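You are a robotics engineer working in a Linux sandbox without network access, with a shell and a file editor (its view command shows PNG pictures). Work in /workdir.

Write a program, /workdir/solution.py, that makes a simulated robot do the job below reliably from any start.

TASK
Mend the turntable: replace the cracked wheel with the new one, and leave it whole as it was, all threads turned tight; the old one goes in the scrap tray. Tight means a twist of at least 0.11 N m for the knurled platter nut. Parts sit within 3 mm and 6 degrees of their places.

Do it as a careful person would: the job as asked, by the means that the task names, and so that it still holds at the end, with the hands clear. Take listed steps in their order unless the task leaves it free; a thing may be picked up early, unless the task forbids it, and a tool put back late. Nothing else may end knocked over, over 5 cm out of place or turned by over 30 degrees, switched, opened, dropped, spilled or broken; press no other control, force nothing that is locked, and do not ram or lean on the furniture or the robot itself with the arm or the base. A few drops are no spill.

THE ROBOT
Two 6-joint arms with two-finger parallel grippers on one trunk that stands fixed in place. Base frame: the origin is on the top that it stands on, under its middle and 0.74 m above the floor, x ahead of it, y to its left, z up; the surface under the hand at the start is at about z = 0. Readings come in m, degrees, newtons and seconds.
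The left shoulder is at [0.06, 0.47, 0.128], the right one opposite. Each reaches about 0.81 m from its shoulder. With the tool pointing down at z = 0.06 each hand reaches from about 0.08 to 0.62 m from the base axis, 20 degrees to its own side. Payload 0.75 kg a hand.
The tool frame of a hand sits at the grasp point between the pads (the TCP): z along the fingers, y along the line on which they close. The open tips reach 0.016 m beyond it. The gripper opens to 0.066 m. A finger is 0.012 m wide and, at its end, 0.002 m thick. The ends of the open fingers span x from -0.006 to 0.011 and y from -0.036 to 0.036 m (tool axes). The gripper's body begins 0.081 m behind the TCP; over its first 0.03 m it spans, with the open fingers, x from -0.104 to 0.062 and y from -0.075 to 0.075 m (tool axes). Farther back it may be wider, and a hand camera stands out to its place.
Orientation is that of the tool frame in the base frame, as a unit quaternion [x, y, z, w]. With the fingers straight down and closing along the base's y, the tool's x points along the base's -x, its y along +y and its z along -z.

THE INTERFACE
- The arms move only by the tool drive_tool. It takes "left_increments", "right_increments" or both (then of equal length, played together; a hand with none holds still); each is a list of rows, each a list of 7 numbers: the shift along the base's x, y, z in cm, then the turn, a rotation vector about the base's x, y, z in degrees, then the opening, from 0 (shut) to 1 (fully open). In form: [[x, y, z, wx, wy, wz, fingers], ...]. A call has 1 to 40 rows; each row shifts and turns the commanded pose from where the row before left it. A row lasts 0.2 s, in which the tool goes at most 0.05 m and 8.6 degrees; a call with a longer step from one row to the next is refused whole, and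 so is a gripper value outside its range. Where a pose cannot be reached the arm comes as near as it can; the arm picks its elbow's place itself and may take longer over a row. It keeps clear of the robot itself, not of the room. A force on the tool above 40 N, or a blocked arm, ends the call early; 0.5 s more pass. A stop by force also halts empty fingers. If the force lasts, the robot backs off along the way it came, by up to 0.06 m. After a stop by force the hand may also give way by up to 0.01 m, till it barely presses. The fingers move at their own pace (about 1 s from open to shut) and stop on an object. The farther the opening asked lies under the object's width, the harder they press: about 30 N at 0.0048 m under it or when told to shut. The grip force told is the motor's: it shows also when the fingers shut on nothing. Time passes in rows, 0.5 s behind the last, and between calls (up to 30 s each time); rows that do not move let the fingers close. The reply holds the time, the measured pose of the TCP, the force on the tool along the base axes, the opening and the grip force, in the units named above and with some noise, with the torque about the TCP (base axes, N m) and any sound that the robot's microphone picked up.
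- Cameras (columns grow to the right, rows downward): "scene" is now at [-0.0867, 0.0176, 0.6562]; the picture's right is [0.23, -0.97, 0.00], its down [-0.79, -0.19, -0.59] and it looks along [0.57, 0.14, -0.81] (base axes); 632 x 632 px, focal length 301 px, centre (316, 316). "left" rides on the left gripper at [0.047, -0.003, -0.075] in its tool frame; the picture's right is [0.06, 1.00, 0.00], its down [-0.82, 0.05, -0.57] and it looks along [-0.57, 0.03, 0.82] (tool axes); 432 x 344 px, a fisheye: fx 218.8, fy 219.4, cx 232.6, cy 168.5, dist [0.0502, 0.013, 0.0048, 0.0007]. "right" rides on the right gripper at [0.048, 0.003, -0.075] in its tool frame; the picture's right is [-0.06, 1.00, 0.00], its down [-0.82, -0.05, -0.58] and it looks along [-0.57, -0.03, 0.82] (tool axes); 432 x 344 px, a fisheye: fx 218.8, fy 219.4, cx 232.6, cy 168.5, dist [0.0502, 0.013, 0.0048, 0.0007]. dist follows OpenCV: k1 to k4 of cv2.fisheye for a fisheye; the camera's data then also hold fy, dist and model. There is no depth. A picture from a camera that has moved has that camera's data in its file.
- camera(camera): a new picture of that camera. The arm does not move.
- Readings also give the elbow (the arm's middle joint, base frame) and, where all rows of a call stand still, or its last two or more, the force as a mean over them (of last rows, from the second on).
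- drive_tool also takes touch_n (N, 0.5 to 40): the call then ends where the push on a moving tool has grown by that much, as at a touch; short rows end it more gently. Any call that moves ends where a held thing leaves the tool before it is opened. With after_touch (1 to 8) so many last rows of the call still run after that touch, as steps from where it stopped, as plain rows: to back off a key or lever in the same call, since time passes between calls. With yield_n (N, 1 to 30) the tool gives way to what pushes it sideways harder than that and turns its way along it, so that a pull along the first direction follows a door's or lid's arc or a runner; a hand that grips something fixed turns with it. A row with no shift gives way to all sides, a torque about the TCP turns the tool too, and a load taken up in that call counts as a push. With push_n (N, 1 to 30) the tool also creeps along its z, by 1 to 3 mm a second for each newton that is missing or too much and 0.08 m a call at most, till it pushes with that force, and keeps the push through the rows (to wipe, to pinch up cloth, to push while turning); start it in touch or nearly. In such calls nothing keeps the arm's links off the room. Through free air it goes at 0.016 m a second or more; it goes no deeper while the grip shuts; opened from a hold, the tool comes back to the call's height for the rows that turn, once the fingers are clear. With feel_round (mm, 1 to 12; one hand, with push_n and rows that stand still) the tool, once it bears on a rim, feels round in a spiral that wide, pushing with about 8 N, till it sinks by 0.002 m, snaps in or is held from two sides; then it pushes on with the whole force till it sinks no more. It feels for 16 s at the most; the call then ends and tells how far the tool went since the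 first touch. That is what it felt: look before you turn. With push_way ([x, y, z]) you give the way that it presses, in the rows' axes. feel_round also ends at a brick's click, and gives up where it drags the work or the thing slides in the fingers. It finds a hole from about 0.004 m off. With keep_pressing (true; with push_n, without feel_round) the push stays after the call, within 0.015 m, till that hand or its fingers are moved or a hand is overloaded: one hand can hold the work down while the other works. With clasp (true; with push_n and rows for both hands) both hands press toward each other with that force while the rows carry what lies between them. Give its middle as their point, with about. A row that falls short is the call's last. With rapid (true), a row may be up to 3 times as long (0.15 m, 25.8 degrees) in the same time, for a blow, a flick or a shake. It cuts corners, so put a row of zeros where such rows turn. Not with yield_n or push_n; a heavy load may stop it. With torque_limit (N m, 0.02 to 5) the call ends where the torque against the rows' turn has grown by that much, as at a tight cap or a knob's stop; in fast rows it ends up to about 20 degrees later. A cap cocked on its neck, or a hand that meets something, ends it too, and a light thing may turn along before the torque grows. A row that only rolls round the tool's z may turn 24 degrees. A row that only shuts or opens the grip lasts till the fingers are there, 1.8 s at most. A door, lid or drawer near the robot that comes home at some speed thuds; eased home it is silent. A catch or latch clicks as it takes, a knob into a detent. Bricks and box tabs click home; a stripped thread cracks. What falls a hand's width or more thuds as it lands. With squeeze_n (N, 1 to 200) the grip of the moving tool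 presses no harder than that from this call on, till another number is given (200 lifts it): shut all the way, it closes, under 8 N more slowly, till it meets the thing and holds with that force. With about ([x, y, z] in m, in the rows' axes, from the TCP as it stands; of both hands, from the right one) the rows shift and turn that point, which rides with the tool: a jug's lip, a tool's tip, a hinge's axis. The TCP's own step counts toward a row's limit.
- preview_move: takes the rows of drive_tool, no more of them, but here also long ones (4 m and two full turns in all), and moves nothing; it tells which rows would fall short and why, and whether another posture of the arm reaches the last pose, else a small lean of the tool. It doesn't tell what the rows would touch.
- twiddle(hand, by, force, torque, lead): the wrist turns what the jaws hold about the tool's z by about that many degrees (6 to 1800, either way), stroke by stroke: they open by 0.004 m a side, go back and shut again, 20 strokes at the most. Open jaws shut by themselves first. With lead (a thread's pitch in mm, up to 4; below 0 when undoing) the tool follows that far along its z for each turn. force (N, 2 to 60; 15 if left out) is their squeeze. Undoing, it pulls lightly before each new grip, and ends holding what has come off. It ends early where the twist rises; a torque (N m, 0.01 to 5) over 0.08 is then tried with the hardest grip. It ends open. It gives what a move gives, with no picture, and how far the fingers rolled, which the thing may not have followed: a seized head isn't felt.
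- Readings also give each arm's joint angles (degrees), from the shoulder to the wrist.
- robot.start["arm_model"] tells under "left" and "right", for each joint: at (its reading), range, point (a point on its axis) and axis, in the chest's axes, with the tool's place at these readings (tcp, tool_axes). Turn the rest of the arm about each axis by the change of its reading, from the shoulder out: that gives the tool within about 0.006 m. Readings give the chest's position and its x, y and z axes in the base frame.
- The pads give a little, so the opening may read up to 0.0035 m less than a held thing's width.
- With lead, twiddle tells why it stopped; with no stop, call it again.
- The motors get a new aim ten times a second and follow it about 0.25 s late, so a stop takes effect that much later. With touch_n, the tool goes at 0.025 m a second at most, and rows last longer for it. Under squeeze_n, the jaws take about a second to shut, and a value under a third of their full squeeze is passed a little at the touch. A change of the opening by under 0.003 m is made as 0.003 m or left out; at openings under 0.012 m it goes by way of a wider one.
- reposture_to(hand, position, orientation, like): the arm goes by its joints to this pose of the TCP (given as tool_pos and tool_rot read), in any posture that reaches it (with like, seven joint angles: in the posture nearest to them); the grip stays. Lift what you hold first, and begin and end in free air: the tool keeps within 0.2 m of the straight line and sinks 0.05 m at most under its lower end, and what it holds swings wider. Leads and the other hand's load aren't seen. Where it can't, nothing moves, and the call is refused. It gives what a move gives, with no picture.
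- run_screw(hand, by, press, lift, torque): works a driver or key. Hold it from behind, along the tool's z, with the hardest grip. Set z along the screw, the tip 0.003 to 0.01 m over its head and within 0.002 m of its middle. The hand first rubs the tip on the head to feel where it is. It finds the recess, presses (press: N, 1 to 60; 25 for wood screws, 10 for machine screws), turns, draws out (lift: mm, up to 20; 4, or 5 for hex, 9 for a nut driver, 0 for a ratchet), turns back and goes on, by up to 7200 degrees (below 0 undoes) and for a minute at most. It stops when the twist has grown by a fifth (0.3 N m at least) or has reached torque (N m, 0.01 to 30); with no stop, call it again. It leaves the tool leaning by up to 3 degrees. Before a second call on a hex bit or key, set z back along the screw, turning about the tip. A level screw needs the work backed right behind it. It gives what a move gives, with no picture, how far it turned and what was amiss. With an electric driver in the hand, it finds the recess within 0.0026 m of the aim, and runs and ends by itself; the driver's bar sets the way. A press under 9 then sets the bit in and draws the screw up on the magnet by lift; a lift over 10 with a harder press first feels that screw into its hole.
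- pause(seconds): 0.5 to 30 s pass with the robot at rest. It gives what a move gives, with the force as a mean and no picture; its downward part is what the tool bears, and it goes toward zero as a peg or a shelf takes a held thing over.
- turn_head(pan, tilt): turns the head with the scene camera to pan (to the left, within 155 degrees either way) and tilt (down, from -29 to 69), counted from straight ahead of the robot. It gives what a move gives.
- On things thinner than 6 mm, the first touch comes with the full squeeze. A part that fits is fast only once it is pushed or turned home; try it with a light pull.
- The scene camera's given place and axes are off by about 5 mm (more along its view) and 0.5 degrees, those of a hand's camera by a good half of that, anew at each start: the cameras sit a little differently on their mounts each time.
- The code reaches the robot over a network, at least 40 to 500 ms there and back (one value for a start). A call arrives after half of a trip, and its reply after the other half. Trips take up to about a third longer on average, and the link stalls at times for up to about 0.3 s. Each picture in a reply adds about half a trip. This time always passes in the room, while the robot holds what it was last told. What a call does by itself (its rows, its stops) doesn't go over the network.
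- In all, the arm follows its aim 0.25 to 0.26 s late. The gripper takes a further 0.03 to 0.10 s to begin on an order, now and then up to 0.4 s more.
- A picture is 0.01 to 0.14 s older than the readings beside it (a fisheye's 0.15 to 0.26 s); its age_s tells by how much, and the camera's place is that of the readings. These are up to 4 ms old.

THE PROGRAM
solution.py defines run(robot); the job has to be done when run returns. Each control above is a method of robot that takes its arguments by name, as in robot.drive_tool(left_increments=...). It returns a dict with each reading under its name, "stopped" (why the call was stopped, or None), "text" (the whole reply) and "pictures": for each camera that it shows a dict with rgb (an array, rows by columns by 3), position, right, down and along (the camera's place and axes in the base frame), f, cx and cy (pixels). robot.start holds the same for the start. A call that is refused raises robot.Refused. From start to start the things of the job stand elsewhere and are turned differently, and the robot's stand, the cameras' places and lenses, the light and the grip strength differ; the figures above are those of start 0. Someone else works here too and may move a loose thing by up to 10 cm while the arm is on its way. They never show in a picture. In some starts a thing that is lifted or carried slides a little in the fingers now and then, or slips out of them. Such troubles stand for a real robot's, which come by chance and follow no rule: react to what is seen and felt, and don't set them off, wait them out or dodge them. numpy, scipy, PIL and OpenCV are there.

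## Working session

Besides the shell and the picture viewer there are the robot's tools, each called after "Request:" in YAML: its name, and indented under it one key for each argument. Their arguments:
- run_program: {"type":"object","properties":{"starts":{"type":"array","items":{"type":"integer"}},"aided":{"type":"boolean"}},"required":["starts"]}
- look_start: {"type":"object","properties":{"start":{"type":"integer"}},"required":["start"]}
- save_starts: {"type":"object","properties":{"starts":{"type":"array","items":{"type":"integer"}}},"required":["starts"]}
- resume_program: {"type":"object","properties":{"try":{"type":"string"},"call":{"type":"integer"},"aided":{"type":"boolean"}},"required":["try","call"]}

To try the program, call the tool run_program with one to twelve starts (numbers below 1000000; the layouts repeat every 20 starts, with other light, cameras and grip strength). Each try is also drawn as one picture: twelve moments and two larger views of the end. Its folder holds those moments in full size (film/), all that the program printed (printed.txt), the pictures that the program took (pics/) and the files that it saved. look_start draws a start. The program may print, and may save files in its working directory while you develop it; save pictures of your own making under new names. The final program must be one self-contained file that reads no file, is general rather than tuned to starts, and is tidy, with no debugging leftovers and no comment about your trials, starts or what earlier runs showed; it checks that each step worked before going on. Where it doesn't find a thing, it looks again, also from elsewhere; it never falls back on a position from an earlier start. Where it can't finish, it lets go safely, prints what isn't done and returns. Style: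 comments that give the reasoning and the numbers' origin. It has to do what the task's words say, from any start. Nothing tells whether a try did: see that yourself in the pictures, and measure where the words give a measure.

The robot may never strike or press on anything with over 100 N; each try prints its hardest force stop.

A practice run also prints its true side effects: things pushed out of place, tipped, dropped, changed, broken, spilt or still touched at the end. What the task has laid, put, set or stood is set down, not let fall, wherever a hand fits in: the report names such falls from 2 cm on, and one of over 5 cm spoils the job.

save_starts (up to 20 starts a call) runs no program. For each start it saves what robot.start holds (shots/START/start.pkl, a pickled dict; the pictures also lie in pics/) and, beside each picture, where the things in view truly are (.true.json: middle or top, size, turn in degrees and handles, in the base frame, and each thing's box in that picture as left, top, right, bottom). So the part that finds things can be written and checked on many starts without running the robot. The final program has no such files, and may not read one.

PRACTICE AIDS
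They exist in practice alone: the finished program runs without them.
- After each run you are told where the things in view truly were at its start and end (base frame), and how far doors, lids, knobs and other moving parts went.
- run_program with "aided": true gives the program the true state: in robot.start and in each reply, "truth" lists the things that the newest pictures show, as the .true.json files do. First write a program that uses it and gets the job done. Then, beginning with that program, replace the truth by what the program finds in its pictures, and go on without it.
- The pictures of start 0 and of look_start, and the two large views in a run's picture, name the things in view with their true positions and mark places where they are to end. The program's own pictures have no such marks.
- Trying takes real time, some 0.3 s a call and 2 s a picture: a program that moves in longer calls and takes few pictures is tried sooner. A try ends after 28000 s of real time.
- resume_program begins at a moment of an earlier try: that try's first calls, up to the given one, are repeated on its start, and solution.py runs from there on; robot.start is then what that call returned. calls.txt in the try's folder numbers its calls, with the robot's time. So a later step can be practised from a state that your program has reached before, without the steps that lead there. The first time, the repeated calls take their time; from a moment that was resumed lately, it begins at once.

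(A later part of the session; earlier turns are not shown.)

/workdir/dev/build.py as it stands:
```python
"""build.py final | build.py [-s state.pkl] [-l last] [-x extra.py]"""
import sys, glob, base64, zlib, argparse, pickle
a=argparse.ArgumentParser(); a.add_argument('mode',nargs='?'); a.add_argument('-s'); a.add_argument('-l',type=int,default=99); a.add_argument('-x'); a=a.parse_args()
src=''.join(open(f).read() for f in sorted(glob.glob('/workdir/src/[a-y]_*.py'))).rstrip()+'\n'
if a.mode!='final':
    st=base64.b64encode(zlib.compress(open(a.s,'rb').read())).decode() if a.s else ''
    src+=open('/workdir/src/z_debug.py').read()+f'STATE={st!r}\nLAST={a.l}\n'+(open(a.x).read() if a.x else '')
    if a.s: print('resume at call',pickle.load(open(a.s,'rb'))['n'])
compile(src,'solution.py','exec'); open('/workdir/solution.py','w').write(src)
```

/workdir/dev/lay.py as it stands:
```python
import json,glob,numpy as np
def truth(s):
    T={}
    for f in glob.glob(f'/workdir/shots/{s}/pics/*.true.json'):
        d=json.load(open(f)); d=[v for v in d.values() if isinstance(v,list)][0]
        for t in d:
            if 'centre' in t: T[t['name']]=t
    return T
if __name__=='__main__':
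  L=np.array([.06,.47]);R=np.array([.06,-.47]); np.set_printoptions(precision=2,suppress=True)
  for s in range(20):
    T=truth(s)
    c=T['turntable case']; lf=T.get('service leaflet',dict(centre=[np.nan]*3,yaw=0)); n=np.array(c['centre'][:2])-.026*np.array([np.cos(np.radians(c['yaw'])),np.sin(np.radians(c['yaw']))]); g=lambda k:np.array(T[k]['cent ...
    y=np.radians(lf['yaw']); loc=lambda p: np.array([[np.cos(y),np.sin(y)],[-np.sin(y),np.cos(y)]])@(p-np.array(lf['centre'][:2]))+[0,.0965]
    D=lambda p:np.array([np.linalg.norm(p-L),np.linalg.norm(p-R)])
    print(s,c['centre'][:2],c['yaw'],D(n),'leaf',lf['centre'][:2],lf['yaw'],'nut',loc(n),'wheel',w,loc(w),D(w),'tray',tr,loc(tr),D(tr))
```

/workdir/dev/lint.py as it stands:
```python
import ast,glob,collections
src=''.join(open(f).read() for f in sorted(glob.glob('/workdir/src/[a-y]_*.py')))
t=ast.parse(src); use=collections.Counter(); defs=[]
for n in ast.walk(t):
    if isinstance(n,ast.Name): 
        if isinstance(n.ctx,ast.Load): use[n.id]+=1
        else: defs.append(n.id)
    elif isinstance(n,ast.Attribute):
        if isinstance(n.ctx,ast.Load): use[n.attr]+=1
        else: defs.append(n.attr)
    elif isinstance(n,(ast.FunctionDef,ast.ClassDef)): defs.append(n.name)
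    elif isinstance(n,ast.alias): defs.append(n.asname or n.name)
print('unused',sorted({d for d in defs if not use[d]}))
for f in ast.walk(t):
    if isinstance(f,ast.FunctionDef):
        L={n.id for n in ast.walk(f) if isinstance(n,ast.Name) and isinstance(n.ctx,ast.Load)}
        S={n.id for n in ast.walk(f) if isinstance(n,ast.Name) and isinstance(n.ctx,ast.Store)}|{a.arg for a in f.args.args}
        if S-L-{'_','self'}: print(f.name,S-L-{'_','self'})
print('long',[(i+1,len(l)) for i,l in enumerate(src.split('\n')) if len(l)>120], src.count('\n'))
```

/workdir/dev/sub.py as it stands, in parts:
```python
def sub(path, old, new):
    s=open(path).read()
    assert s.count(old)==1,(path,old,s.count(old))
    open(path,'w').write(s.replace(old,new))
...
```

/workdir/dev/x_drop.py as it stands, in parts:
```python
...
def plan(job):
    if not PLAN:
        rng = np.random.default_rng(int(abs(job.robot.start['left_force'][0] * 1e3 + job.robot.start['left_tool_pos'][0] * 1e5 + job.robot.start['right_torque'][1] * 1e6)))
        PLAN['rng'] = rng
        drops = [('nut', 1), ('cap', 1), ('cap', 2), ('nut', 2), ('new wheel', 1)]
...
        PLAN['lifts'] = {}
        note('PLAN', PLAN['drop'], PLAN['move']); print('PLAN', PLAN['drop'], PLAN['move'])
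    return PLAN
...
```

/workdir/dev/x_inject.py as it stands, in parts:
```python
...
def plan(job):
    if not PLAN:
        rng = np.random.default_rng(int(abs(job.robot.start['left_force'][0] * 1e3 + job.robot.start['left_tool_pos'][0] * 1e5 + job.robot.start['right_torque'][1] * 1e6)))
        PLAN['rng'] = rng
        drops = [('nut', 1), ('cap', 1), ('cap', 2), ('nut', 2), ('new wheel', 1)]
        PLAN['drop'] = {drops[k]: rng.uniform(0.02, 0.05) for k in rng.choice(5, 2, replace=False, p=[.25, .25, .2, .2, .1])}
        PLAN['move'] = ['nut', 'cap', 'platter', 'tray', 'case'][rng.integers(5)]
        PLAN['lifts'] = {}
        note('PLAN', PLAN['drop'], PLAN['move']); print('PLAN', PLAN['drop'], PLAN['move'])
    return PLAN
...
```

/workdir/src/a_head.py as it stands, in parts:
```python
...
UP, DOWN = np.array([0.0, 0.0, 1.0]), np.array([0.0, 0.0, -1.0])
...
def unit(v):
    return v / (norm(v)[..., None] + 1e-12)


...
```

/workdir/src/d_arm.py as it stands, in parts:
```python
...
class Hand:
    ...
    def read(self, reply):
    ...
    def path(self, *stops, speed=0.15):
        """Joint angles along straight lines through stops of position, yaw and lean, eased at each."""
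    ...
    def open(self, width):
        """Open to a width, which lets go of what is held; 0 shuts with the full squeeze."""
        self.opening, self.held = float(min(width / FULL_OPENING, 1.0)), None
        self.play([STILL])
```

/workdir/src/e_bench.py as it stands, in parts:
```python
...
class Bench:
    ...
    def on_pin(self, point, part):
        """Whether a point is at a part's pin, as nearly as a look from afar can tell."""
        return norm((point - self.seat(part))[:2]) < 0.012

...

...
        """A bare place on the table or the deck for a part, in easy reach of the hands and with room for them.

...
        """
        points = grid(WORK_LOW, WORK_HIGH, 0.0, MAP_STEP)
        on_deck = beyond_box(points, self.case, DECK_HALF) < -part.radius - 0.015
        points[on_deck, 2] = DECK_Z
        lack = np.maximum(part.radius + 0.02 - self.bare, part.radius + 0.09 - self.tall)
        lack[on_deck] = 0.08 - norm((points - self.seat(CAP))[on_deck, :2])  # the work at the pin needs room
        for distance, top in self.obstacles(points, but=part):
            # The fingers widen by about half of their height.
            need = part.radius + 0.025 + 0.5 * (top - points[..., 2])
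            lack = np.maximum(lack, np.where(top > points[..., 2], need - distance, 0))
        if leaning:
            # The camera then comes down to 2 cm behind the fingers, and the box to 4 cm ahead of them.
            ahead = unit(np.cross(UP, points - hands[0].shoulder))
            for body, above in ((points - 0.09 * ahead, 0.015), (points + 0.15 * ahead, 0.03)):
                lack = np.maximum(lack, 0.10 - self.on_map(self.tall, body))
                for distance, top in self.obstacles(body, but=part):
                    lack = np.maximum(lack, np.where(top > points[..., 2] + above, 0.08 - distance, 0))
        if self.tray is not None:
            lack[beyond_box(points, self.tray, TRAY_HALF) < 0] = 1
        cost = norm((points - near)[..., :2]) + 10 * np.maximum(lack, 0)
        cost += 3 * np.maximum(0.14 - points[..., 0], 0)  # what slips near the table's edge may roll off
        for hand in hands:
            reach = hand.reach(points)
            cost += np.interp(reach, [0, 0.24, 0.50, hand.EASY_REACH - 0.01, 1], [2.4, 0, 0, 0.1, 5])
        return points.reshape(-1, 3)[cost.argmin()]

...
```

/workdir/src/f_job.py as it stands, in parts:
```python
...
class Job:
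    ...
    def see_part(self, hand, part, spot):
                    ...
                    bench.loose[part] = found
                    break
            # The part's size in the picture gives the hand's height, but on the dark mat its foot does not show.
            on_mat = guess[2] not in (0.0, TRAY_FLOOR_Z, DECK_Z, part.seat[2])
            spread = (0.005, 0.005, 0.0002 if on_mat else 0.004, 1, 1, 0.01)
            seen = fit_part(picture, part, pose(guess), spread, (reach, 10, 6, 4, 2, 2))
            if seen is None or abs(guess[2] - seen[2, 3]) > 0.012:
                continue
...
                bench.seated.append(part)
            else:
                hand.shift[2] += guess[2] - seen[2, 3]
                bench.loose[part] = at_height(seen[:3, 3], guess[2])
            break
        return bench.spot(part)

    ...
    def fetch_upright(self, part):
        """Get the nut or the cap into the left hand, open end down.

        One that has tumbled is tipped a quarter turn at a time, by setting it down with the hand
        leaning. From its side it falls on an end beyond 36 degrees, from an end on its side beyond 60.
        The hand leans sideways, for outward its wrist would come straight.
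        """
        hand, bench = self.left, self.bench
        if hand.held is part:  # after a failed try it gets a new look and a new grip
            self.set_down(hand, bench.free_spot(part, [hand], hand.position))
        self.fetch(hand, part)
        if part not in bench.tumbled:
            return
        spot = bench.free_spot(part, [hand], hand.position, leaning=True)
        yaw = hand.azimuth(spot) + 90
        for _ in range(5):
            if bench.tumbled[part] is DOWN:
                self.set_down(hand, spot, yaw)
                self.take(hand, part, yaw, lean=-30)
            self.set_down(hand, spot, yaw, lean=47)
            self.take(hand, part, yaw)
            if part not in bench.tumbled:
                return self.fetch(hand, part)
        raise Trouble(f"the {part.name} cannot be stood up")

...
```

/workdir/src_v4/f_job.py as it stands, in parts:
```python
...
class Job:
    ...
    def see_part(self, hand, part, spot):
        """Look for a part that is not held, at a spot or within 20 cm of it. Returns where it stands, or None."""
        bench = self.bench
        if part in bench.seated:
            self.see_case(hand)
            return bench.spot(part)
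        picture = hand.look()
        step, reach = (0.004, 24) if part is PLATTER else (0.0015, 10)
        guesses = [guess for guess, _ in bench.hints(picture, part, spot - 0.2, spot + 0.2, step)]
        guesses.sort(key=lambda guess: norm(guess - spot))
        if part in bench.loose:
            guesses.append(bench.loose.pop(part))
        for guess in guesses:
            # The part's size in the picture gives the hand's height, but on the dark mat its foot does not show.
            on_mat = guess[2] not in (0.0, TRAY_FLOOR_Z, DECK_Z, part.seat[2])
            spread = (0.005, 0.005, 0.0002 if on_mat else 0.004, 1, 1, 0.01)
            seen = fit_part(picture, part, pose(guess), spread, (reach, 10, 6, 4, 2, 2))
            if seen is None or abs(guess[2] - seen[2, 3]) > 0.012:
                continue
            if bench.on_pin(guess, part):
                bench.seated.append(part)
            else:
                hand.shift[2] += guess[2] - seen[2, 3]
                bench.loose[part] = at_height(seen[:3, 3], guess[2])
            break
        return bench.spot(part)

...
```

```bash
cd /workdir && time python3 dev/reach.py 2>&1 | tail -40; diff -r src_v4 src | head -400
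```

```text
0 [] {'brace': 33.0, 'bl': np.float64(4.75)}
1 [] {'brace': 33.0}
2 [] {'brace': 33.0, 'bl': np.float64(29.25)}
3 [] {'brace': 33.0}
4 [] {'brace': 33.0, 'bl': np.float64(21.0)}
5 [] {'brace': 33.0}
6 [] {'brace': 33.0}
7 [] {'brace': 33.0, 'bl': np.float64(22.75)}
8 [] {'brace': 33.0}
9 [] {'brace': 33.0, 'bl': np.float64(29.75)}
10 [] {'brace': 33.0, 'bl': np.float64(10.0)}
11 [] {'brace': 33.0}
12 [] {'brace': np.float64(35.0), 'bl': np.float64(35.0)}
13 [] {'brace': 33.0, 'bl': np.float64(19.5)}
14 [] {'brace': 33.0}
15 [] {'brace': np.float64(40.0), 'bl': np.float64(38.25)}
16 [] {'brace': 33.0}
17 [] {'brace': np.float64(39.75), 'bl': np.float64(38.25)}
18 [] {'brace': 33.0, 'wheel': np.float64(3.0)}
19 [] {'brace': 33.0, 'bl': np.float64(7.25)}
0 [] {'brace': 33.0}
1 [] {'brace': 33.0}
2 [] {'brace': 33.0, 'bl': np.float64(27.0)}
3 [] {'brace': 33.0}
4 [] {'brace': 33.0, 'bl': np.float64(21.25)}
5 [] {'brace': 33.0}
6 [] {'brace': 33.0}
7 [] {'brace': 33.0, 'bl': np.float64(12.5)}
8 [] {'brace': 33.0}
9 [] {'brace': 33.0, 'bl': np.float64(23.25)}
10 [] {'brace': 33.0, 'bl': np.float64(10.25)}
11 [] {'brace': 33.0}
12 [] {'brace': np.float64(44.5), 'bl': np.float64(42.0)}
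13 [] {'brace': 33.0, 'bl': np.float64(15.75)}
14 [] {'brace': 33.0, 'bl': np.float64(1.25)}
15 [] {'brace': np.float64(48.75), 'bl': np.float64(45.75)}
16 [] {'brace': 33.0}
17 [] {'brace': np.float64(38.25), 'bl': np.float64(36.75)}
18 [] {'brace': 33.0}
19 [] {'brace': 33.0, 'bl': np.float64(14.0)}
diff -r src_v4/a_head.py src/a_head.py
24c24
< UP = np.array([0.0, 0.0, 1.0])
---
> UP, DOWN = np.array([0.0, 0.0, 1.0]), np.array([0.0, 0.0, -1.0])
80,82c80,82
< def pointing(yaw, pitch=0.0):
<     """Tool axes with the fingers down, then swung out by pitch toward the heading yaw."""
<     return turn(yaw * UP) @ turn([0, 180 - pitch, 0])
---
> def pointing(yaw, lean):
>     """Tool axes with the fingers down, then swung by lean toward the heading yaw."""
>     return turn(yaw * UP) @ turn([0, 180 - lean, 0])
diff -r src_v4/c_things.py src/c_things.py
205a206,240
> 
> def find_lie(picture, part, spot):
>     """How a nut or a cap lies near a spot: its place, and the way that its closed end points.
> 
>     A level way may be that of either end. The silhouettes are compared by how far they extend in
>     each direction; the right one misses by under half a pixel, the wrong ones by a pixel or more.
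>     """
>     labels = ndimage.label(ndimage.binary_fill_holes(is_gold(picture.rgb)))[0]
>     middle = picture.pixels(spot + on_axis(part.height / 2), picture.camera)
>     label = ndimage.map_coordinates(labels, middle[::-1, None], order=0)[0]
>     if not label:
>         return spot, UP
>     ways = rim(on_axis(0), 1, None).points[:, :2].T
>     patch = (np.argwhere(labels == label)[:, ::-1] @ ways).max(axis=0)
>     body = np.concatenate([rim(on_axis(z * part.height / 2), part.radius, None).points for z in (-1, 1)])
> 
>     def match(axes, height):
>         here, along_x, along_y = (
>             (picture.pixels(place(pose(spot + [x, y, height], axes), body), picture.camera) @ ways).max(axis=0)
>             for x, y in ((0, 0), (MM, 0), (0, MM)))
>         # Free are its place, and a pixel or so that the blur takes off all round.
>         slopes = np.stack([along_x - here, along_y - here, np.ones_like(here)], -1)
>         x, y, blur = solution = np.linalg.lstsq(slopes, patch - here, rcond=None)[0]
>         miss = np.std(patch - here - slopes @ solution) + max(abs(blur + 1) - 1.5, 0)
>         return miss, spot + MM * np.array([x, y, 0]), axes[:, 2]
> 
>     standing = match(np.eye(3), part.height / 2)
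>     lying = min((match(turn(yaw * UP) @ turn([0, 90, 0]), part.radius) for yaw in range(0, 180, 5)),
>                 key=lambda found: found[0])
>     if lying[0] < min(0.6 * standing[0], 0.8):
>         return lying[1:]
>     # The open end's hole is less than half as bright as the face round it.
>     rings = np.array([rim(standing[1] + on_axis(part.height), radius, None).points for radius in (MM, 5.5 * MM)])
>     hole, face = np.median(picture.from_above(rings)[0][..., 1], axis=1)
>     return spot, (DOWN if hole < 0.7 * face else UP)
diff -r src_v4/d_arm.py src/d_arm.py
154,155c154,157
<         swing = max(lean, self.lean_for(position)) * np.cross(toward(self.azimuth(position)), UP)
<         return pose(position, turn(swing) @ pointing(yaw))
---
>         """The tool's pose, with the fingers swung by lean toward yaw and at least as far out as the reach needs."""
>         out = toward(self.azimuth(position))
>         swing = max(self.lean_for(position) - max(lean * toward(yaw) @ out, 0), 0)
>         return pose(position, turn(swing * np.cross(out, UP)) @ pointing(yaw, lean))
282a285,286
>         if self.lean:  # the joints' ways inward hold for an upright hand alone
>             return self.goal + wanted
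310,314c314
<             if self.lean:
<                 angles = self.angles_for(self.stance(at_height(position, z), self.yaw, self.lean), self.goal)
<             else:
<                 angles = self.step_toward(at_height(position, z))
<             self.drive([angles], touching=True)
---
>             self.drive([self.step_toward(at_height(position, z))], touching=True)
347c347,351
<             self.strain(-force - 7)
---
>             at_limit = self.force[2] < -force - 5  # going up, the friction reads as 5 N
>             if at_limit:
>                 self.play([STILL] * 8)  # a push fit can take a moment to give
>             else:
>                 self.strain(-force - 7)
352c356
<             if self.force[2] < -force - 5:  # going up, the friction reads as 5 N
---
>             if at_limit:
diff -r src_v4/e_bench.py src/e_bench.py
21a22
>         self.tumbled = {}  # the way that a nut's or cap's closed end points, if that is not up
100,101c101,105
<     def free_spot(self, part, hands, near):
<         """A bare place on the table or the deck for a part, in easy reach of the hands and with room for them."""
---
>     def free_spot(self, part, hands, near, side=0):
>         """A bare place on the table or the deck for a part, in easy reach of the hands and with room for them.
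> 
>         With a side, 1 or -1, there is also room to lean the hand, rolled a quarter turn to that side.
>         """
110a115,121
>         if side:
>             # The camera then comes down to 2 cm behind the fingers, and the box to 4 cm ahead of them.
>             ahead = side * unit(np.cross(UP, points - hands[0].shoulder))
>             for body, above in ((points - 0.09 * ahead, 0.015), (points + 0.15 * ahead, 0.03)):
>                 lack = np.maximum(lack, 0.10 - self.on_map(self.tall, body))
>                 for distance, top in self.obstacles(body, but=part):
>                     lack = np.maximum(lack, np.where(top > points[..., 2] + above, 0.08 - distance, 0))
diff -r src_v4/f_job.py src/f_job.py
32,33c32,33
<     def travel(self, hand, position, yaw):
<         """Go to a pose, passing 2 cm over whatever lies on the way."""
---
>     def travel(self, hand, position, yaw, lean=0.0):
>         """Go to a pose, passing upright 2 cm over whatever lies on the way."""
40,42c40,42
<             if here[2] < z - 0.003:
<                 stops.append((at_height(here, z), hand.yaw, hand.lean))
<             if z > position[2] + 0.025:
---
>             if here[2] < z - 0.003 or hand.lean:
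>                 stops.append((at_height(here, z), hand.yaw, 0.0))
>             if z > position[2] + 0.025 or lean:
44c44
<         hand.arrive(*stops, (position, yaw, 0.0), speed=0.10 if hand.held else 0.18)
---
>         hand.arrive(*stops, (position, yaw, lean), speed=0.10 if hand.held else 0.18)
121a122,128
>             found, way = find_lie(picture, part, guess) if part in (NUT, CAP) else (guess, UP)
>             bench.tumbled.pop(part, None)
>             if way is not UP:
>                 bench.tumbled[part] = way
>                 if way is not DOWN:
>                     bench.loose[part] = found
>                     break
138a146,147
>         if part in self.bench.tumbled:
>             return True
191c200
<     def grip_point(self, part, spot, yaw):
---
>     def grip_point(self, part, spot, yaw, lean=0.0):
196c205,206
<         return spot + (part.tips + TIPS) * UP + (0.0 if part is NUT else 0.002) * toward(yaw)
---
>         middle = [0.0 if part is NUT else 0.002, 0.0, TIPS + part.tips - part.height / 2]
>         return spot + on_axis(part.height / 2) - pointing(yaw, lean) @ middle
205c215
<     def reach_round(self, hand, part, yaw=None, higher=0.0):
---
>     def reach_round(self, hand, part, yaw=None, higher=0.0, lean=0.0):
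214c224
<             return self.grip_point(part, spot, yaw) + (higher + above) * UP
---
>             return self.grip_point(part, spot, yaw, lean) + (higher + above) * UP
222c232
<             self.travel(hand, aim(clear + (0.015 if look == 0 else 0)), yaw)
---
>             self.travel(hand, aim(clear + (0.015 if look == 0 else 0)), yaw, lean)
224,225c234,239
<             tilt = norm(turn_vector(hand.tool[:3, :3] @ hand.stance(aim(), yaw)[:3, :3].T)[:2])
<             if norm((aim() - hand.position)[:2]) < 0.003 and tilt < 1 + 0.5 * look:
---
>             tilt = norm(turn_vector(hand.tool[:3, :3] @ hand.stance(aim(), yaw, lean)[:3, :3].T)[:2])
>             way = self.bench.tumbled.get(part, DOWN)
>             swing = 0 if way is DOWN else wrap(2 * (heading(way) - yaw)) / 2  # the pads go along one that lies
>             if abs(swing) > 10:
>                 yaw += swing - 180 * np.fix(wrap(yaw + swing - hand.azimuth(spot)) / STROKE)
>             elif norm((aim() - hand.position)[:2]) < 0.003 and tilt < 1 + 0.5 * look:
243c257
<     def take(self, hand, part):
---
>     def take(self, hand, part, yaw=None, lean=0.0):
246c260
<         self.grip(hand, part, self.reach_round(hand, part, self.seat_yaw(part) if seated else None))
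---
>         self.grip(hand, part, self.reach_round(hand, part, self.seat_yaw(part) if seated else yaw, lean=lean))
263c277,302
<     def over(self, hand, spot, yaw):
---
>     def fetch_upright(self, part):
>         """Get the nut or the cap into the left hand, open end down.
> 
>         One that has tumbled is tipped a quarter turn at a time, by setting it down with the hand
>         leaning. From its side it falls on an end beyond 36 degrees, from an end on its side beyond 60.
>         The hand leans sideways, for outward its wrist would come straight.
>         """
>         hand, bench = self.left, self.bench
>         if hand.held is part:  # after a failed try it gets a new look and a new grip
>             self.set_down(hand, bench.free_spot(part, [hand], hand.position))
>         self.fetch(hand, part)
>         if part not in bench.tumbled:
>             return
>         spot = bench.free_spot(part, [hand], hand.position, side=1)
>         yaw = hand.azimuth(spot) + 90
>         for _ in range(5):
>             if bench.tumbled[part] is DOWN:
>                 self.set_down(hand, spot, yaw)
>                 self.take(hand, part, yaw, lean=-30)
>             self.set_down(hand, spot, yaw, lean=47)
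>             self.take(hand, part, yaw)
>             if part not in bench.tumbled:
>                 return self.fetch(hand, part)
>         raise Trouble(f"the {part.name} cannot be stood up")
> 
>     def over(self, hand, spot, yaw, lean=0.0):
265,266c304,305
<         near = abs(wrap(yaw - hand.yaw)) < 5 and norm((spot - hand.position)[:2]) < 0.02
<         return spot - (hand.tool if near else hand.stance(spot + TIPS * UP, yaw))[:3, :3] @ hand.hold[:3, 3]
---
>         near = abs(wrap(yaw - hand.yaw)) < 5 and lean == hand.lean and norm((spot - hand.position)[:2]) < 0.02
>         return spot - (hand.tool if near else hand.stance(spot + TIPS * UP, yaw, lean))[:3, :3] @ hand.hold[:3, 3]
275c314
<     def set_down(self, hand, spot, yaw=None):
---
>     def set_down(self, hand, spot, yaw=None, lean=0.0):
280c319,320
<         self.travel(hand, self.over(hand, spot, yaw) + 0.02 * UP, yaw)
---
>         rest = spot + part.radius * np.sin(np.radians(lean)) * UP  # tilted, it comes down on its edge
>         self.travel(hand, self.over(hand, rest, yaw, lean) + 0.02 * UP, yaw, lean)
282c322
<         aim = self.over(hand, spot, yaw)
---
>         aim = self.over(hand, rest, yaw, lean)
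377a418,422
>     def pull_cap(self, force):
>         """Returns whether the cap came off. If it pops just as the pull ends, a light one lifts it."""
>         self.left.sounds = ""
>         return self.left.pull(force) or ("pop" in self.left.sounds and self.left.pull(5))
> 
393c438
<         freed = left.pull(28)
---
>         freed = self.pull_cap(28)
406c451
<             if not hand.pull(10):  # the case begins to tip at about 18 N
---
>             if not self.pull_cap(10):  # the case begins to tip at about 18 N
454c499
<             self.fetch(hand, CAP)
---
>             self.fetch_upright(CAP)
504c549
<         self.fetch(hand, NUT)
---
>         self.fetch_upright(NUT)
diff -r src_v4/z_debug.py src/z_debug.py
69c69
< wrap_method(Bench, 'free_spot', lambda b, r, p, *a: note('        free_spot', p.name, r * 1000))
---
> wrap_method(Bench, 'free_spot', lambda b, r, p, *a, **k: note('        free_spot', p.name, r * 1000))
74c74
< wrap_method(Job, 'see_part', lambda j, r, h, p, s: note('        part', p.name, *(() if r is None else (r * 1000, 'in tool', place(inverse(h.tool), r) * 1000, 'dz', round(h.shift[2] * 1000, 1)))))
---
> wrap_method(Job, 'see_part', lambda j, r, h, p, s: note('        part', p.name, *(() if r is None else (r * 1000, 'in tool', place(inverse(h.tool), r) * 1000, 'dz', round(h.shift[2] * 1000, 1), j.bench.tumbled.get(p, '')))))
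86c86
<         b = d['bench'] = dict(job.bench.__dict__); b['seated'] = [p.name for p in b['seated']]; b['loose'] = {p.name: v for p, v in b['loose'].items()}
---
>         b = d['bench'] = dict(job.bench.__dict__); b['seated'] = [p.name for p in b['seated']]; b['loose'] = {p.name: v for p, v in b['loose'].items()}; b['tumbled'] = {p.name: v for p, v in b['tumbled'].items()}
100c100
<         b.seated = [PARTS[p] for p in b.seated]; b.loose = {PARTS[p]: v for p, v in b.loose.items()}; b.bare = b.bare / 1000; b.tall = b.tall / 1000
---
>         b.seated = [PARTS[p] for p in b.seated]; b.loose = {PARTS[p]: v for p, v in b.loose.items()}; b.tumbled = {PARTS[p]: (DOWN if v[2] < -.5 else v) for p, v in d['bench'].get('tumbled', {}).items()}; b.bare = b.bare / 1000; b.tall = b.tall / 1000
real	1m18.770s
user	2m30.565s
sys	0m1.023s
```

```bash
cd /workdir && cat dev/sub.py && python3 - <<'E'
import sys; sys.path.insert(0,'dev')
from sub import *
sub(E, 'def free_spot(self, part, hands, near, side=0):', 'def free_spot(self, part, hands, near, leaning=False):')
sub(E, 'With a side, 1 or -1, there is also room to lean the hand, rolled a quarter turn to that side.', 'With leaning, there is also room to lean the hand, rolled a quarter turn anticlockwise.')
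sub(E, '        if side:\n', '        if leaning:\n')
sub(E, 'ahead = side * unit(', 'ahead = unit(')
sub(F, 'hand.position, side=1)', 'hand.position, leaning=True)')
sub(F, 'if bench.on_pin(guess, part):\n                bench.seated', 'if bench.on_pin(guess, part) and way is UP:\n                bench.seated')
s=open('dev/x_inject.py').read()
s=s.replace("PLAN['drop'] = {drops[k]: rng.uniform(0.02, 0.05) for k in rng.choice(5, 2, replace=False, p=[.25, .25, .2, .2, .1])}","PLAN['drop'] = {(n, int(rng.integers(1, 3))): rng.uniform(0.03, 0.06) for n in ('nut', 'cap')}")
s=s.replace("PLAN['move'] = ['nut', 'cap', 'platter', 'tray', 'case'][rng.integers(5)]","PLAN['move'] = None")
open('dev/x_drop.py','w').write(s)
E
python3 dev/lint.py; python3 dev/build.py -x dev/x_drop.py
```

```text
def sub(path, old, new):
    s=open(path).read()
    assert s.count(old)==1,(path,old,s.count(old))
    open(path,'w').write(s.replace(old,new))
def between(path, a, b, new):
    s=open(path).read(); i=s.index(a); j=s.index(b,i+1) if b else len(s)
    open(path,'w').write(s[:i]+new+s[j:])
A,B,C,D,E,F=['/workdir/src/'+n+'.py' for n in ('a_head','b_vision','c_things','d_arm','e_bench','f_job')]
unused ['_', '__init__', 'run']
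deck_outlines {'eye'}
tray_outlines {'eye'}
long [] 1718
```

Request:
run_program:
  starts: [2001,2409,3302,3505,3708,3913,4015,2612,2714,2916,3118,3200]
  aided: true

```text
start 2001: the program ran to its end; ended at 1175 s after 716 calls; force stops 0; side effects: none; picture: runs/025_start2001/film.png
truly, at the start (base frame, m): turntable case middle [0.215, 0.178, 0.057], turned -61.0 degrees; new wheel middle [0.151, -0.075, 0.004], turned 104.0 degrees; platter middle [0.203, 0.201, 0.084], turned -61.0 degrees; knurled platter nut middle [0.203, 0.201, 0.113], turned -61.0 degrees; scrap tray top [0.275, -0.165, 0.004], turned 114.0 degrees; scrap tray middle [0.275, -0.165, 0.011], turned 114.0 degrees; service leaflet middle [0.503, 0.102, 0.133], turned -92.0 degrees
truly, at the end (base frame, m): turntable case middle [0.215, 0.178, 0.057], turned -61.0 degrees; platter middle [0.202, 0.201, 0.084], turned -59.0 degrees; knurled platter nut middle [0.203, 0.201, 0.113], turned -145.0 degrees; cracked wheel middle [0.272, -0.166, 0.008], turned 84.0 degrees; scrap tray top [0.275, -0.165, 0.004], turned 114.0 degrees; scrap tray middle [0.275, -0.165, 0.011], turned 114.0 degrees; service leaflet middle [0.503, 0.102, 0.133], turned -92.0 degrees
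PLAN {('nut', 1): 0.03606328970261437, ('cap', 2): 0.05753741470109841} None
Trouble in remove_nut: the nut has slipped out of the fingers
Trouble in fit_cap: the cap has slipped out of the fingers
The nut is tight; the wrist read 0.21 N m.
END 716

start 2409: the program ran to its end; ended at 1045 s after 740 calls; force stops 0; side effects: none; picture: runs/025_start2409/film.png
truly, at the start (base frame, m): turntable case middle [0.343, 0.222, 0.057], turned -79.0 degrees; new wheel middle [0.321, 0.017, 0.004], turned -163.0 degrees; platter middle [0.338, 0.248, 0.084], turned -79.0 degrees; knurled platter nut middle [0.338, 0.248, 0.113], turned -79.0 degrees; scrap tray top [0.439, -0.084, 0.004], turned -99.0 degrees; scrap tray middle [0.439, -0.084, 0.011], turned -99.0 degrees
truly, at the end (base frame, m): turntable case middle [0.342, 0.222, 0.057], turned -79.0 degrees; platter middle [0.337, 0.248, 0.084], turned -79.0 degrees; knurled platter nut middle [0.337, 0.248, 0.113], turned -120.0 degrees; cracked wheel middle [0.44, -0.082, 0.008], turned -86.0 degrees; scrap tray top [0.44, -0.083, 0.004], turned -99.0 degrees; service leaflet middle [0.602, 0.214, 0.133], turned -92.0 degrees
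PLAN {('nut', 1): 0.03401117708081031, ('cap', 2): 0.05668665915056541} None
Trouble in remove_nut: the nut has slipped out of the fingers
Trouble in fit_cap: the cap has slipped out of the fingers
The nut is tight; the wrist read 0.20 N m.
END 740

start 3302: the program ran to its end; ended at 1020 s after 713 calls; force stops 0; side effects: none; picture: runs/025_start3302/film.png
truly, at the start (base frame, m): turntable case middle [0.258, 0.226, 0.057], turned -87.0 degrees; new wheel middle [0.194, -0.049, 0.004], turned 106.0 degrees; platter middle [0.257, 0.252, 0.084], turned -87.0 degrees; knurled platter nut middle [0.257, 0.252, 0.113], turned -87.0 degrees; scrap tray top [0.359, -0.007, 0.004], turned 55.0 degrees; service leaflet middle [0.579, 0.154, 0.133], turned -83.0 degrees
truly, at the end (base frame, m): turntable case middle [0.258, 0.227, 0.057], turned -87.0 degrees; platter middle [0.256, 0.253, 0.084], turned -90.0 degrees; knurled platter nut middle [0.256, 0.253, 0.113], turned 139.0 degrees; cracked wheel middle [0.358, -0.008, 0.008], turned -135.0 degrees; scrap tray top [0.359, -0.007, 0.004], turned 55.0 degrees; service leaflet middle [0.579, 0.154, 0.133], turned -83.0 degrees
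PLAN {('nut', 1): 0.03599937298190049, ('cap', 2): 0.040410600101478955} None
Trouble in remove_nut: the nut has slipped out of the fingers
Trouble in fit_cap: the cap has slipped out of the fingers
The nut is tight; the wrist read 0.23 N m.
END 713

start 3505: the program ran to its end; ended at 941 s after 669 calls; force stops 0; side effects: none; picture: runs/025_start3505/film.png
truly, at the start (base frame, m): turntable case middle [0.26, 0.121, 0.057], turned -85.0 degrees; new wheel middle [0.261, -0.193, 0.004], turned -26.0 degrees; platter middle [0.257, 0.147, 0.084], turned -85.0 degrees; knurled platter nut middle [0.257, 0.147, 0.113], turned -85.0 degrees; scrap tray top [0.431, -0.101, 0.004], turned -91.0 degrees; scrap tray middle [0.431, -0.101, 0.011], turned -91.0 degrees; service leaflet middle [0.651, 0.155, 0.133], turned -82.0 degrees
truly, at the end (base frame, m): turntable case middle [0.259, 0.122, 0.057], turned -85.0 degrees; platter middle [0.257, 0.148, 0.084], turned -83.0 degrees; knurled platter nut middle [0.257, 0.148, 0.113], turned -11.0 degrees; cracked wheel middle [0.432, -0.098, 0.008], turned -10.0 degrees; scrap tray top [0.432, -0.101, 0.004], turned -91.0 degrees; scrap tray middle [0.432, -0.101, 0.011], turned -91.0 degrees
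PLAN {('nut', 2): 0.033167682282829375, ('cap', 2): 0.04442717908629497} None
Trouble in fit_cap: the cap has slipped out of the fingers
Trouble in start_nut: the nut has slipped out of the fingers
The nut is tight; the wrist read 0.21 N m.
END 669

start 3708: the program ran to its end; ended at 796 s after 555 calls; force stops 0; side effects: none; picture: runs/025_start3708/film.png
truly, at the start (base frame, m): turntable case middle [0.27, 0.054, 0.057], turned -142.0 degrees; new wheel middle [0.262, -0.293, 0.004], turned -149.0 degrees; platter middle [0.291, 0.07, 0.084], turned -142.0 degrees; knurled platter nut middle [0.291, 0.07, 0.113], turned -142.0 degrees; scrap tray top [0.378, -0.281, 0.004], turned -71.0 degrees; scrap tray middle [0.378, -0.281, 0.011], turned -71.0 degrees; service leaflet middle [0.591, 0.052, 0.133], turned -92.0 degrees
truly, at the end (base frame, m): 
PLAN {('nut', 1): 0.036023023619700896, ('cap', 1): 0.059996367227541314} None
Trouble in remove_nut: the nut has slipped out of the fingers
Trouble in remove_cap: the cap has slipped out of the fingers
Trouble in start_nut: the nut is not where it was
Trouble in start_nut: the nut is not where it was
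Trouble in start_nut: the nut is not where it was
Trouble in start_nut: the nut is not where it was
FAILED Trouble('gave up')

start 3913: the program ran to its end; ended at 447 s after 287 calls; force stops 0; side effects: none; picture: runs/025_start3913/film.png
truly, at the start (base frame, m): turntable case middle [0.281, 0.156, 0.057], turned -156.0 degrees; new wheel middle [0.306, -0.066, 0.004], turned 123.0 degrees; platter middle [0.305, 0.166, 0.084], turned -156.0 degrees; knurled platter nut middle [0.305, 0.166, 0.113], turned -156.0 degrees; scrap tray top [0.339, -0.203, 0.004], turned -120.0 degrees; scrap tray middle [0.339, -0.203, 0.011], turned -120.0 degrees; service leaflet middle [0.596, 0.045, 0.133], turned -99.0 degrees
truly, at the end (base frame, m): turntable case middle [0.281, 0.156, 0.057], turned -156.0 degrees; new wheel middle [0.306, -0.066, 0.004], turned 123.0 degrees; platter middle [0.316, 0.241, 0.089], turned -144.0 degrees; knurled platter nut middle [0.301, 0.346, 0.007], turned 133.0 degrees; scrap tray top [0.339, -0.203, 0.004], turned -120.0 degrees; scrap tray middle [0.339, -0.203, 0.011], turned -120.0 degrees
PLAN {('nut', 2): 0.05105851311445956, ('cap', 1): 0.056697592792889676} None
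Trouble in remove_platter: the platter has slipped out of the fingers
Trouble in remove_platter: the platter is nowhere in sight
Trouble in remove_platter: the platter is nowhere in sight
Trouble in remove_platter: the platter is nowhere in sight
FAILED Trouble('gave up')

start 4015: the program ran to its end; ended at 797 s after 589 calls; force stops 0; side effects: none; picture: runs/025_start4015/film.png
truly, at the start (base frame, m): turntable case middle [0.252, 0.259, 0.057], turned -126.0 degrees; new wheel middle [0.349, 0.059, 0.004], turned 92.0 degrees; platter middle [0.267, 0.28, 0.084], turned -126.0 degrees; knurled platter nut middle [0.267, 0.28, 0.113], turned -126.0 degrees; scrap tray top [0.181, -0.021, 0.004], turned -24.0 degrees; service leaflet middle [0.58, 0.194, 0.133], turned -83.0 degrees
truly, at the end (base frame, m): turntable case middle [0.252, 0.259, 0.057], turned -126.0 degrees; platter middle [0.268, 0.279, 0.084], turned -118.0 degrees; knurled platter nut middle [0.267, 0.28, 0.113], turned -125.0 degrees; cracked wheel middle [0.181, -0.019, 0.008], turned -9.0 degrees; scrap tray top [0.181, -0.021, 0.004], turned -24.0 degrees; service leaflet middle [0.58, 0.194, 0.133], turned -83.0 degrees
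PLAN {('nut', 1): 0.05558753452642114, ('cap', 1): 0.03230533131913661} None
Trouble in remove_nut: the nut has slipped out of the fingers
Trouble in remove_cap: the cap has slipped out of the fingers
The nut is tight; the wrist read 0.20 N m.
END 589

start 2612: the program ran to its end; ended at 1074 s after 717 calls; force stops 1, the hardest at 40 N; side effects: none; picture: runs/025_start2612/film.png
truly, at the start (base frame, m): turntable case middle [0.274, 0.234, 0.057], turned -123.0 degrees; new wheel middle [0.145, -0.079, 0.004], turned 171.0 degrees; platter middle [0.288, 0.256, 0.084], turned -123.0 degrees; knurled platter nut middle [0.288, 0.256, 0.113], turned -123.0 degrees; scrap tray top [0.27, -0.024, 0.004], turned -11.0 degrees; service leaflet middle [0.587, 0.222, 0.133], turned -94.0 degrees
truly, at the end (base frame, m): turntable case middle [0.274, 0.235, 0.057], turned -123.0 degrees; platter middle [0.288, 0.256, 0.084], turned -121.0 degrees; knurled platter nut middle [0.288, 0.256, 0.113], turned -169.0 degrees; cracked wheel middle [0.269, -0.023, 0.008], turned -26.0 degrees; scrap tray top [0.27, -0.024, 0.004], turned -11.0 degrees; service leaflet middle [0.587, 0.222, 0.133], turned -94.0 degrees
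PLAN {('nut', 1): 0.0507600377556563, ('cap', 2): 0.047444493854232925} None
Trouble in remove_nut: the nut has slipped out of the fingers
Trouble in fit_cap: the cap has slipped out of the fingers
The nut is tight; the wrist read 0.21 N m.
END 717

start 2714: the program ran to its end; ended at 973 s after 599 calls; force stops 0; side effects: none; picture: runs/025_start2714/film.png
truly, at the start (base frame, m): turntable case middle [0.219, 0.142, 0.057], turned -103.0 degrees; new wheel middle [0.287, -0.155, 0.004], turned -105.0 degrees; platter middle [0.225, 0.167, 0.084], turned -103.0 degrees; knurled platter nut middle [0.225, 0.167, 0.113], turned -103.0 degrees; scrap tray top [0.417, -0.111, 0.004], turned -70.0 degrees; scrap tray middle [0.417, -0.111, 0.011], turned -70.0 degrees; service leaflet middle [0.644, 0.123, 0.133], turned -88.0 degrees
truly, at the end (base frame, m): turntable case middle [0.219, 0.142, 0.057], turned -103.0 degrees; platter middle [0.225, 0.167, 0.084], turned -106.0 degrees; knurled platter nut middle [0.323, 0.42, 0.007], turned 148.0 degrees; cracked wheel middle [0.415, -0.11, 0.008], turned 106.0 degrees; scrap tray top [0.417, -0.111, 0.004], turned -70.0 degrees; scrap tray middle [0.417, -0.111, 0.011], turned -70.0 degrees
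PLAN {('nut', 2): 0.03921889659211134, ('cap', 1): 0.03934382532198185} None
Trouble in remove_cap: the cap has slipped out of the fingers
Trouble in start_nut: the nut has slipped out of the fingers
Trouble in start_nut: the nut has slipped out of the fingers
Trouble in start_nut: the nut is not where it was
Trouble in start_nut: the nut is not where it was
FAILED Trouble('gave up')

start 2916: the program ran to its end; ended at 949 s after 645 calls; force stops 0; side effects: none; picture: runs/025_start2916/film.png
truly, at the start (base frame, m): turntable case middle [0.18, 0.015, 0.057], turned -95.0 degrees; new wheel middle [0.123, -0.186, 0.004], turned 3.0 degrees; platter middle [0.182, 0.041, 0.084], turned -95.0 degrees; knurled platter nut middle [0.182, 0.041, 0.113], turned -95.0 degrees; scrap tray top [0.301, -0.26, 0.004], turned 111.0 degrees; service leaflet middle [0.45, 0.112, 0.133], turned -103.0 degrees; scrap tray middle [0.301, -0.26, 0.011], turned 111.0 degrees
truly, at the end (base frame, m): turntable case middle [0.18, 0.016, 0.057], turned -95.0 degrees; platter middle [0.182, 0.042, 0.084], turned -93.0 degrees; knurled platter nut middle [0.182, 0.042, 0.113], turned -4.0 degrees; cracked wheel middle [0.298, -0.26, 0.008], turned 111.0 degrees; scrap tray top [0.301, -0.26, 0.004], turned 111.0 degrees; scrap tray middle [0.301, -0.26, 0.011], turned 111.0 degrees; service leaflet middle [0.45, 0.112, 0.133], turned -103.0 degrees
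PLAN {('nut', 2): 0.058908187234152976, ('cap', 2): 0.03622317151932744} None
Trouble in fit_cap: the cap has slipped out of the fingers
Trouble in start_nut: the nut has slipped out of the fingers
Trouble in start_nut: the nut is not where it was
The nut is tight; the wrist read 0.21 N m.
END 645

start 3118: the program ran to its end; ended at 948 s after 607 calls; force stops 0; side effects: none; picture: runs/025_start3118/film.png
truly, at the start (base frame, m): turntable case middle [0.248, 0.111, 0.057], turned -65.0 degrees; new wheel middle [0.445, 0.053, 0.004], turned 56.0 degrees; platter middle [0.237, 0.135, 0.084], turned -65.0 degrees; knurled platter nut middle [0.237, 0.135, 0.113], turned -65.0 degrees; scrap tray top [0.357, -0.174, 0.004], turned -112.0 degrees; scrap tray middle [0.357, -0.174, 0.011], turned -112.0 degrees; service leaflet middle [0.64, 0.113, 0.133], turned -98.0 degrees
truly, at the end (base frame, m): turntable case middle [0.248, 0.112, 0.057], turned -65.0 degrees; platter middle [0.237, 0.136, 0.084], turned -65.0 degrees; knurled platter nut middle [0.237, 0.136, 0.113], turned 9.0 degrees; cracked wheel middle [0.356, -0.174, 0.008], turned -97.0 degrees; scrap tray top [0.357, -0.175, 0.004], turned -112.0 degrees; scrap tray middle [0.357, -0.175, 0.011], turned -112.0 degrees
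PLAN {('nut', 2): 0.033645989204223216, ('cap', 1): 0.057114862659206976} None
Trouble in remove_cap: the cap has slipped out of the fingers
Trouble in start_nut: the nut has slipped out of the fingers
The nut is tight; the wrist read 0.21 N m.
END 607

start 3200: the program ran to its end; ended at 938 s after 629 calls; force stops 0; side effects: none; picture: runs/025_start3200/film.png
truly, at the start (base frame, m): turntable case middle [0.259, 0.189, 0.057], turned -43.0 degrees; new wheel middle [0.234, -0.153, 0.004], turned 145.0 degrees; platter middle [0.24, 0.206, 0.084], turned -43.0 degrees; knurled platter nut middle [0.24, 0.206, 0.113], turned -43.0 degrees; scrap tray top [0.419, -0.113, 0.004], turned -56.0 degrees; scrap tray middle [0.419, -0.113, 0.011], turned -56.0 degrees
truly, at the end (base frame, m): turntable case middle [0.259, 0.189, 0.057], turned -43.0 degrees; platter middle [0.239, 0.207, 0.084], turned -41.0 degrees; knurled platter nut middle [0.24, 0.207, 0.113], turned 0.0 degrees; cracked wheel middle [0.423, -0.119, 0.008], turned -20.0 degrees; scrap tray top [0.422, -0.116, 0.004], turned -56.0 degrees; scrap tray middle [0.422, -0.116, 0.011], turned -56.0 degrees
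PLAN {('nut', 2): 0.03234101514125148, ('cap', 1): 0.039178245368914816} None
Trouble in remove_cap: the cap has slipped out of the fingers
Trouble in start_nut: the nut has slipped out of the fingers
The nut is tight; the wrist read 0.21 N m.
END 629
```

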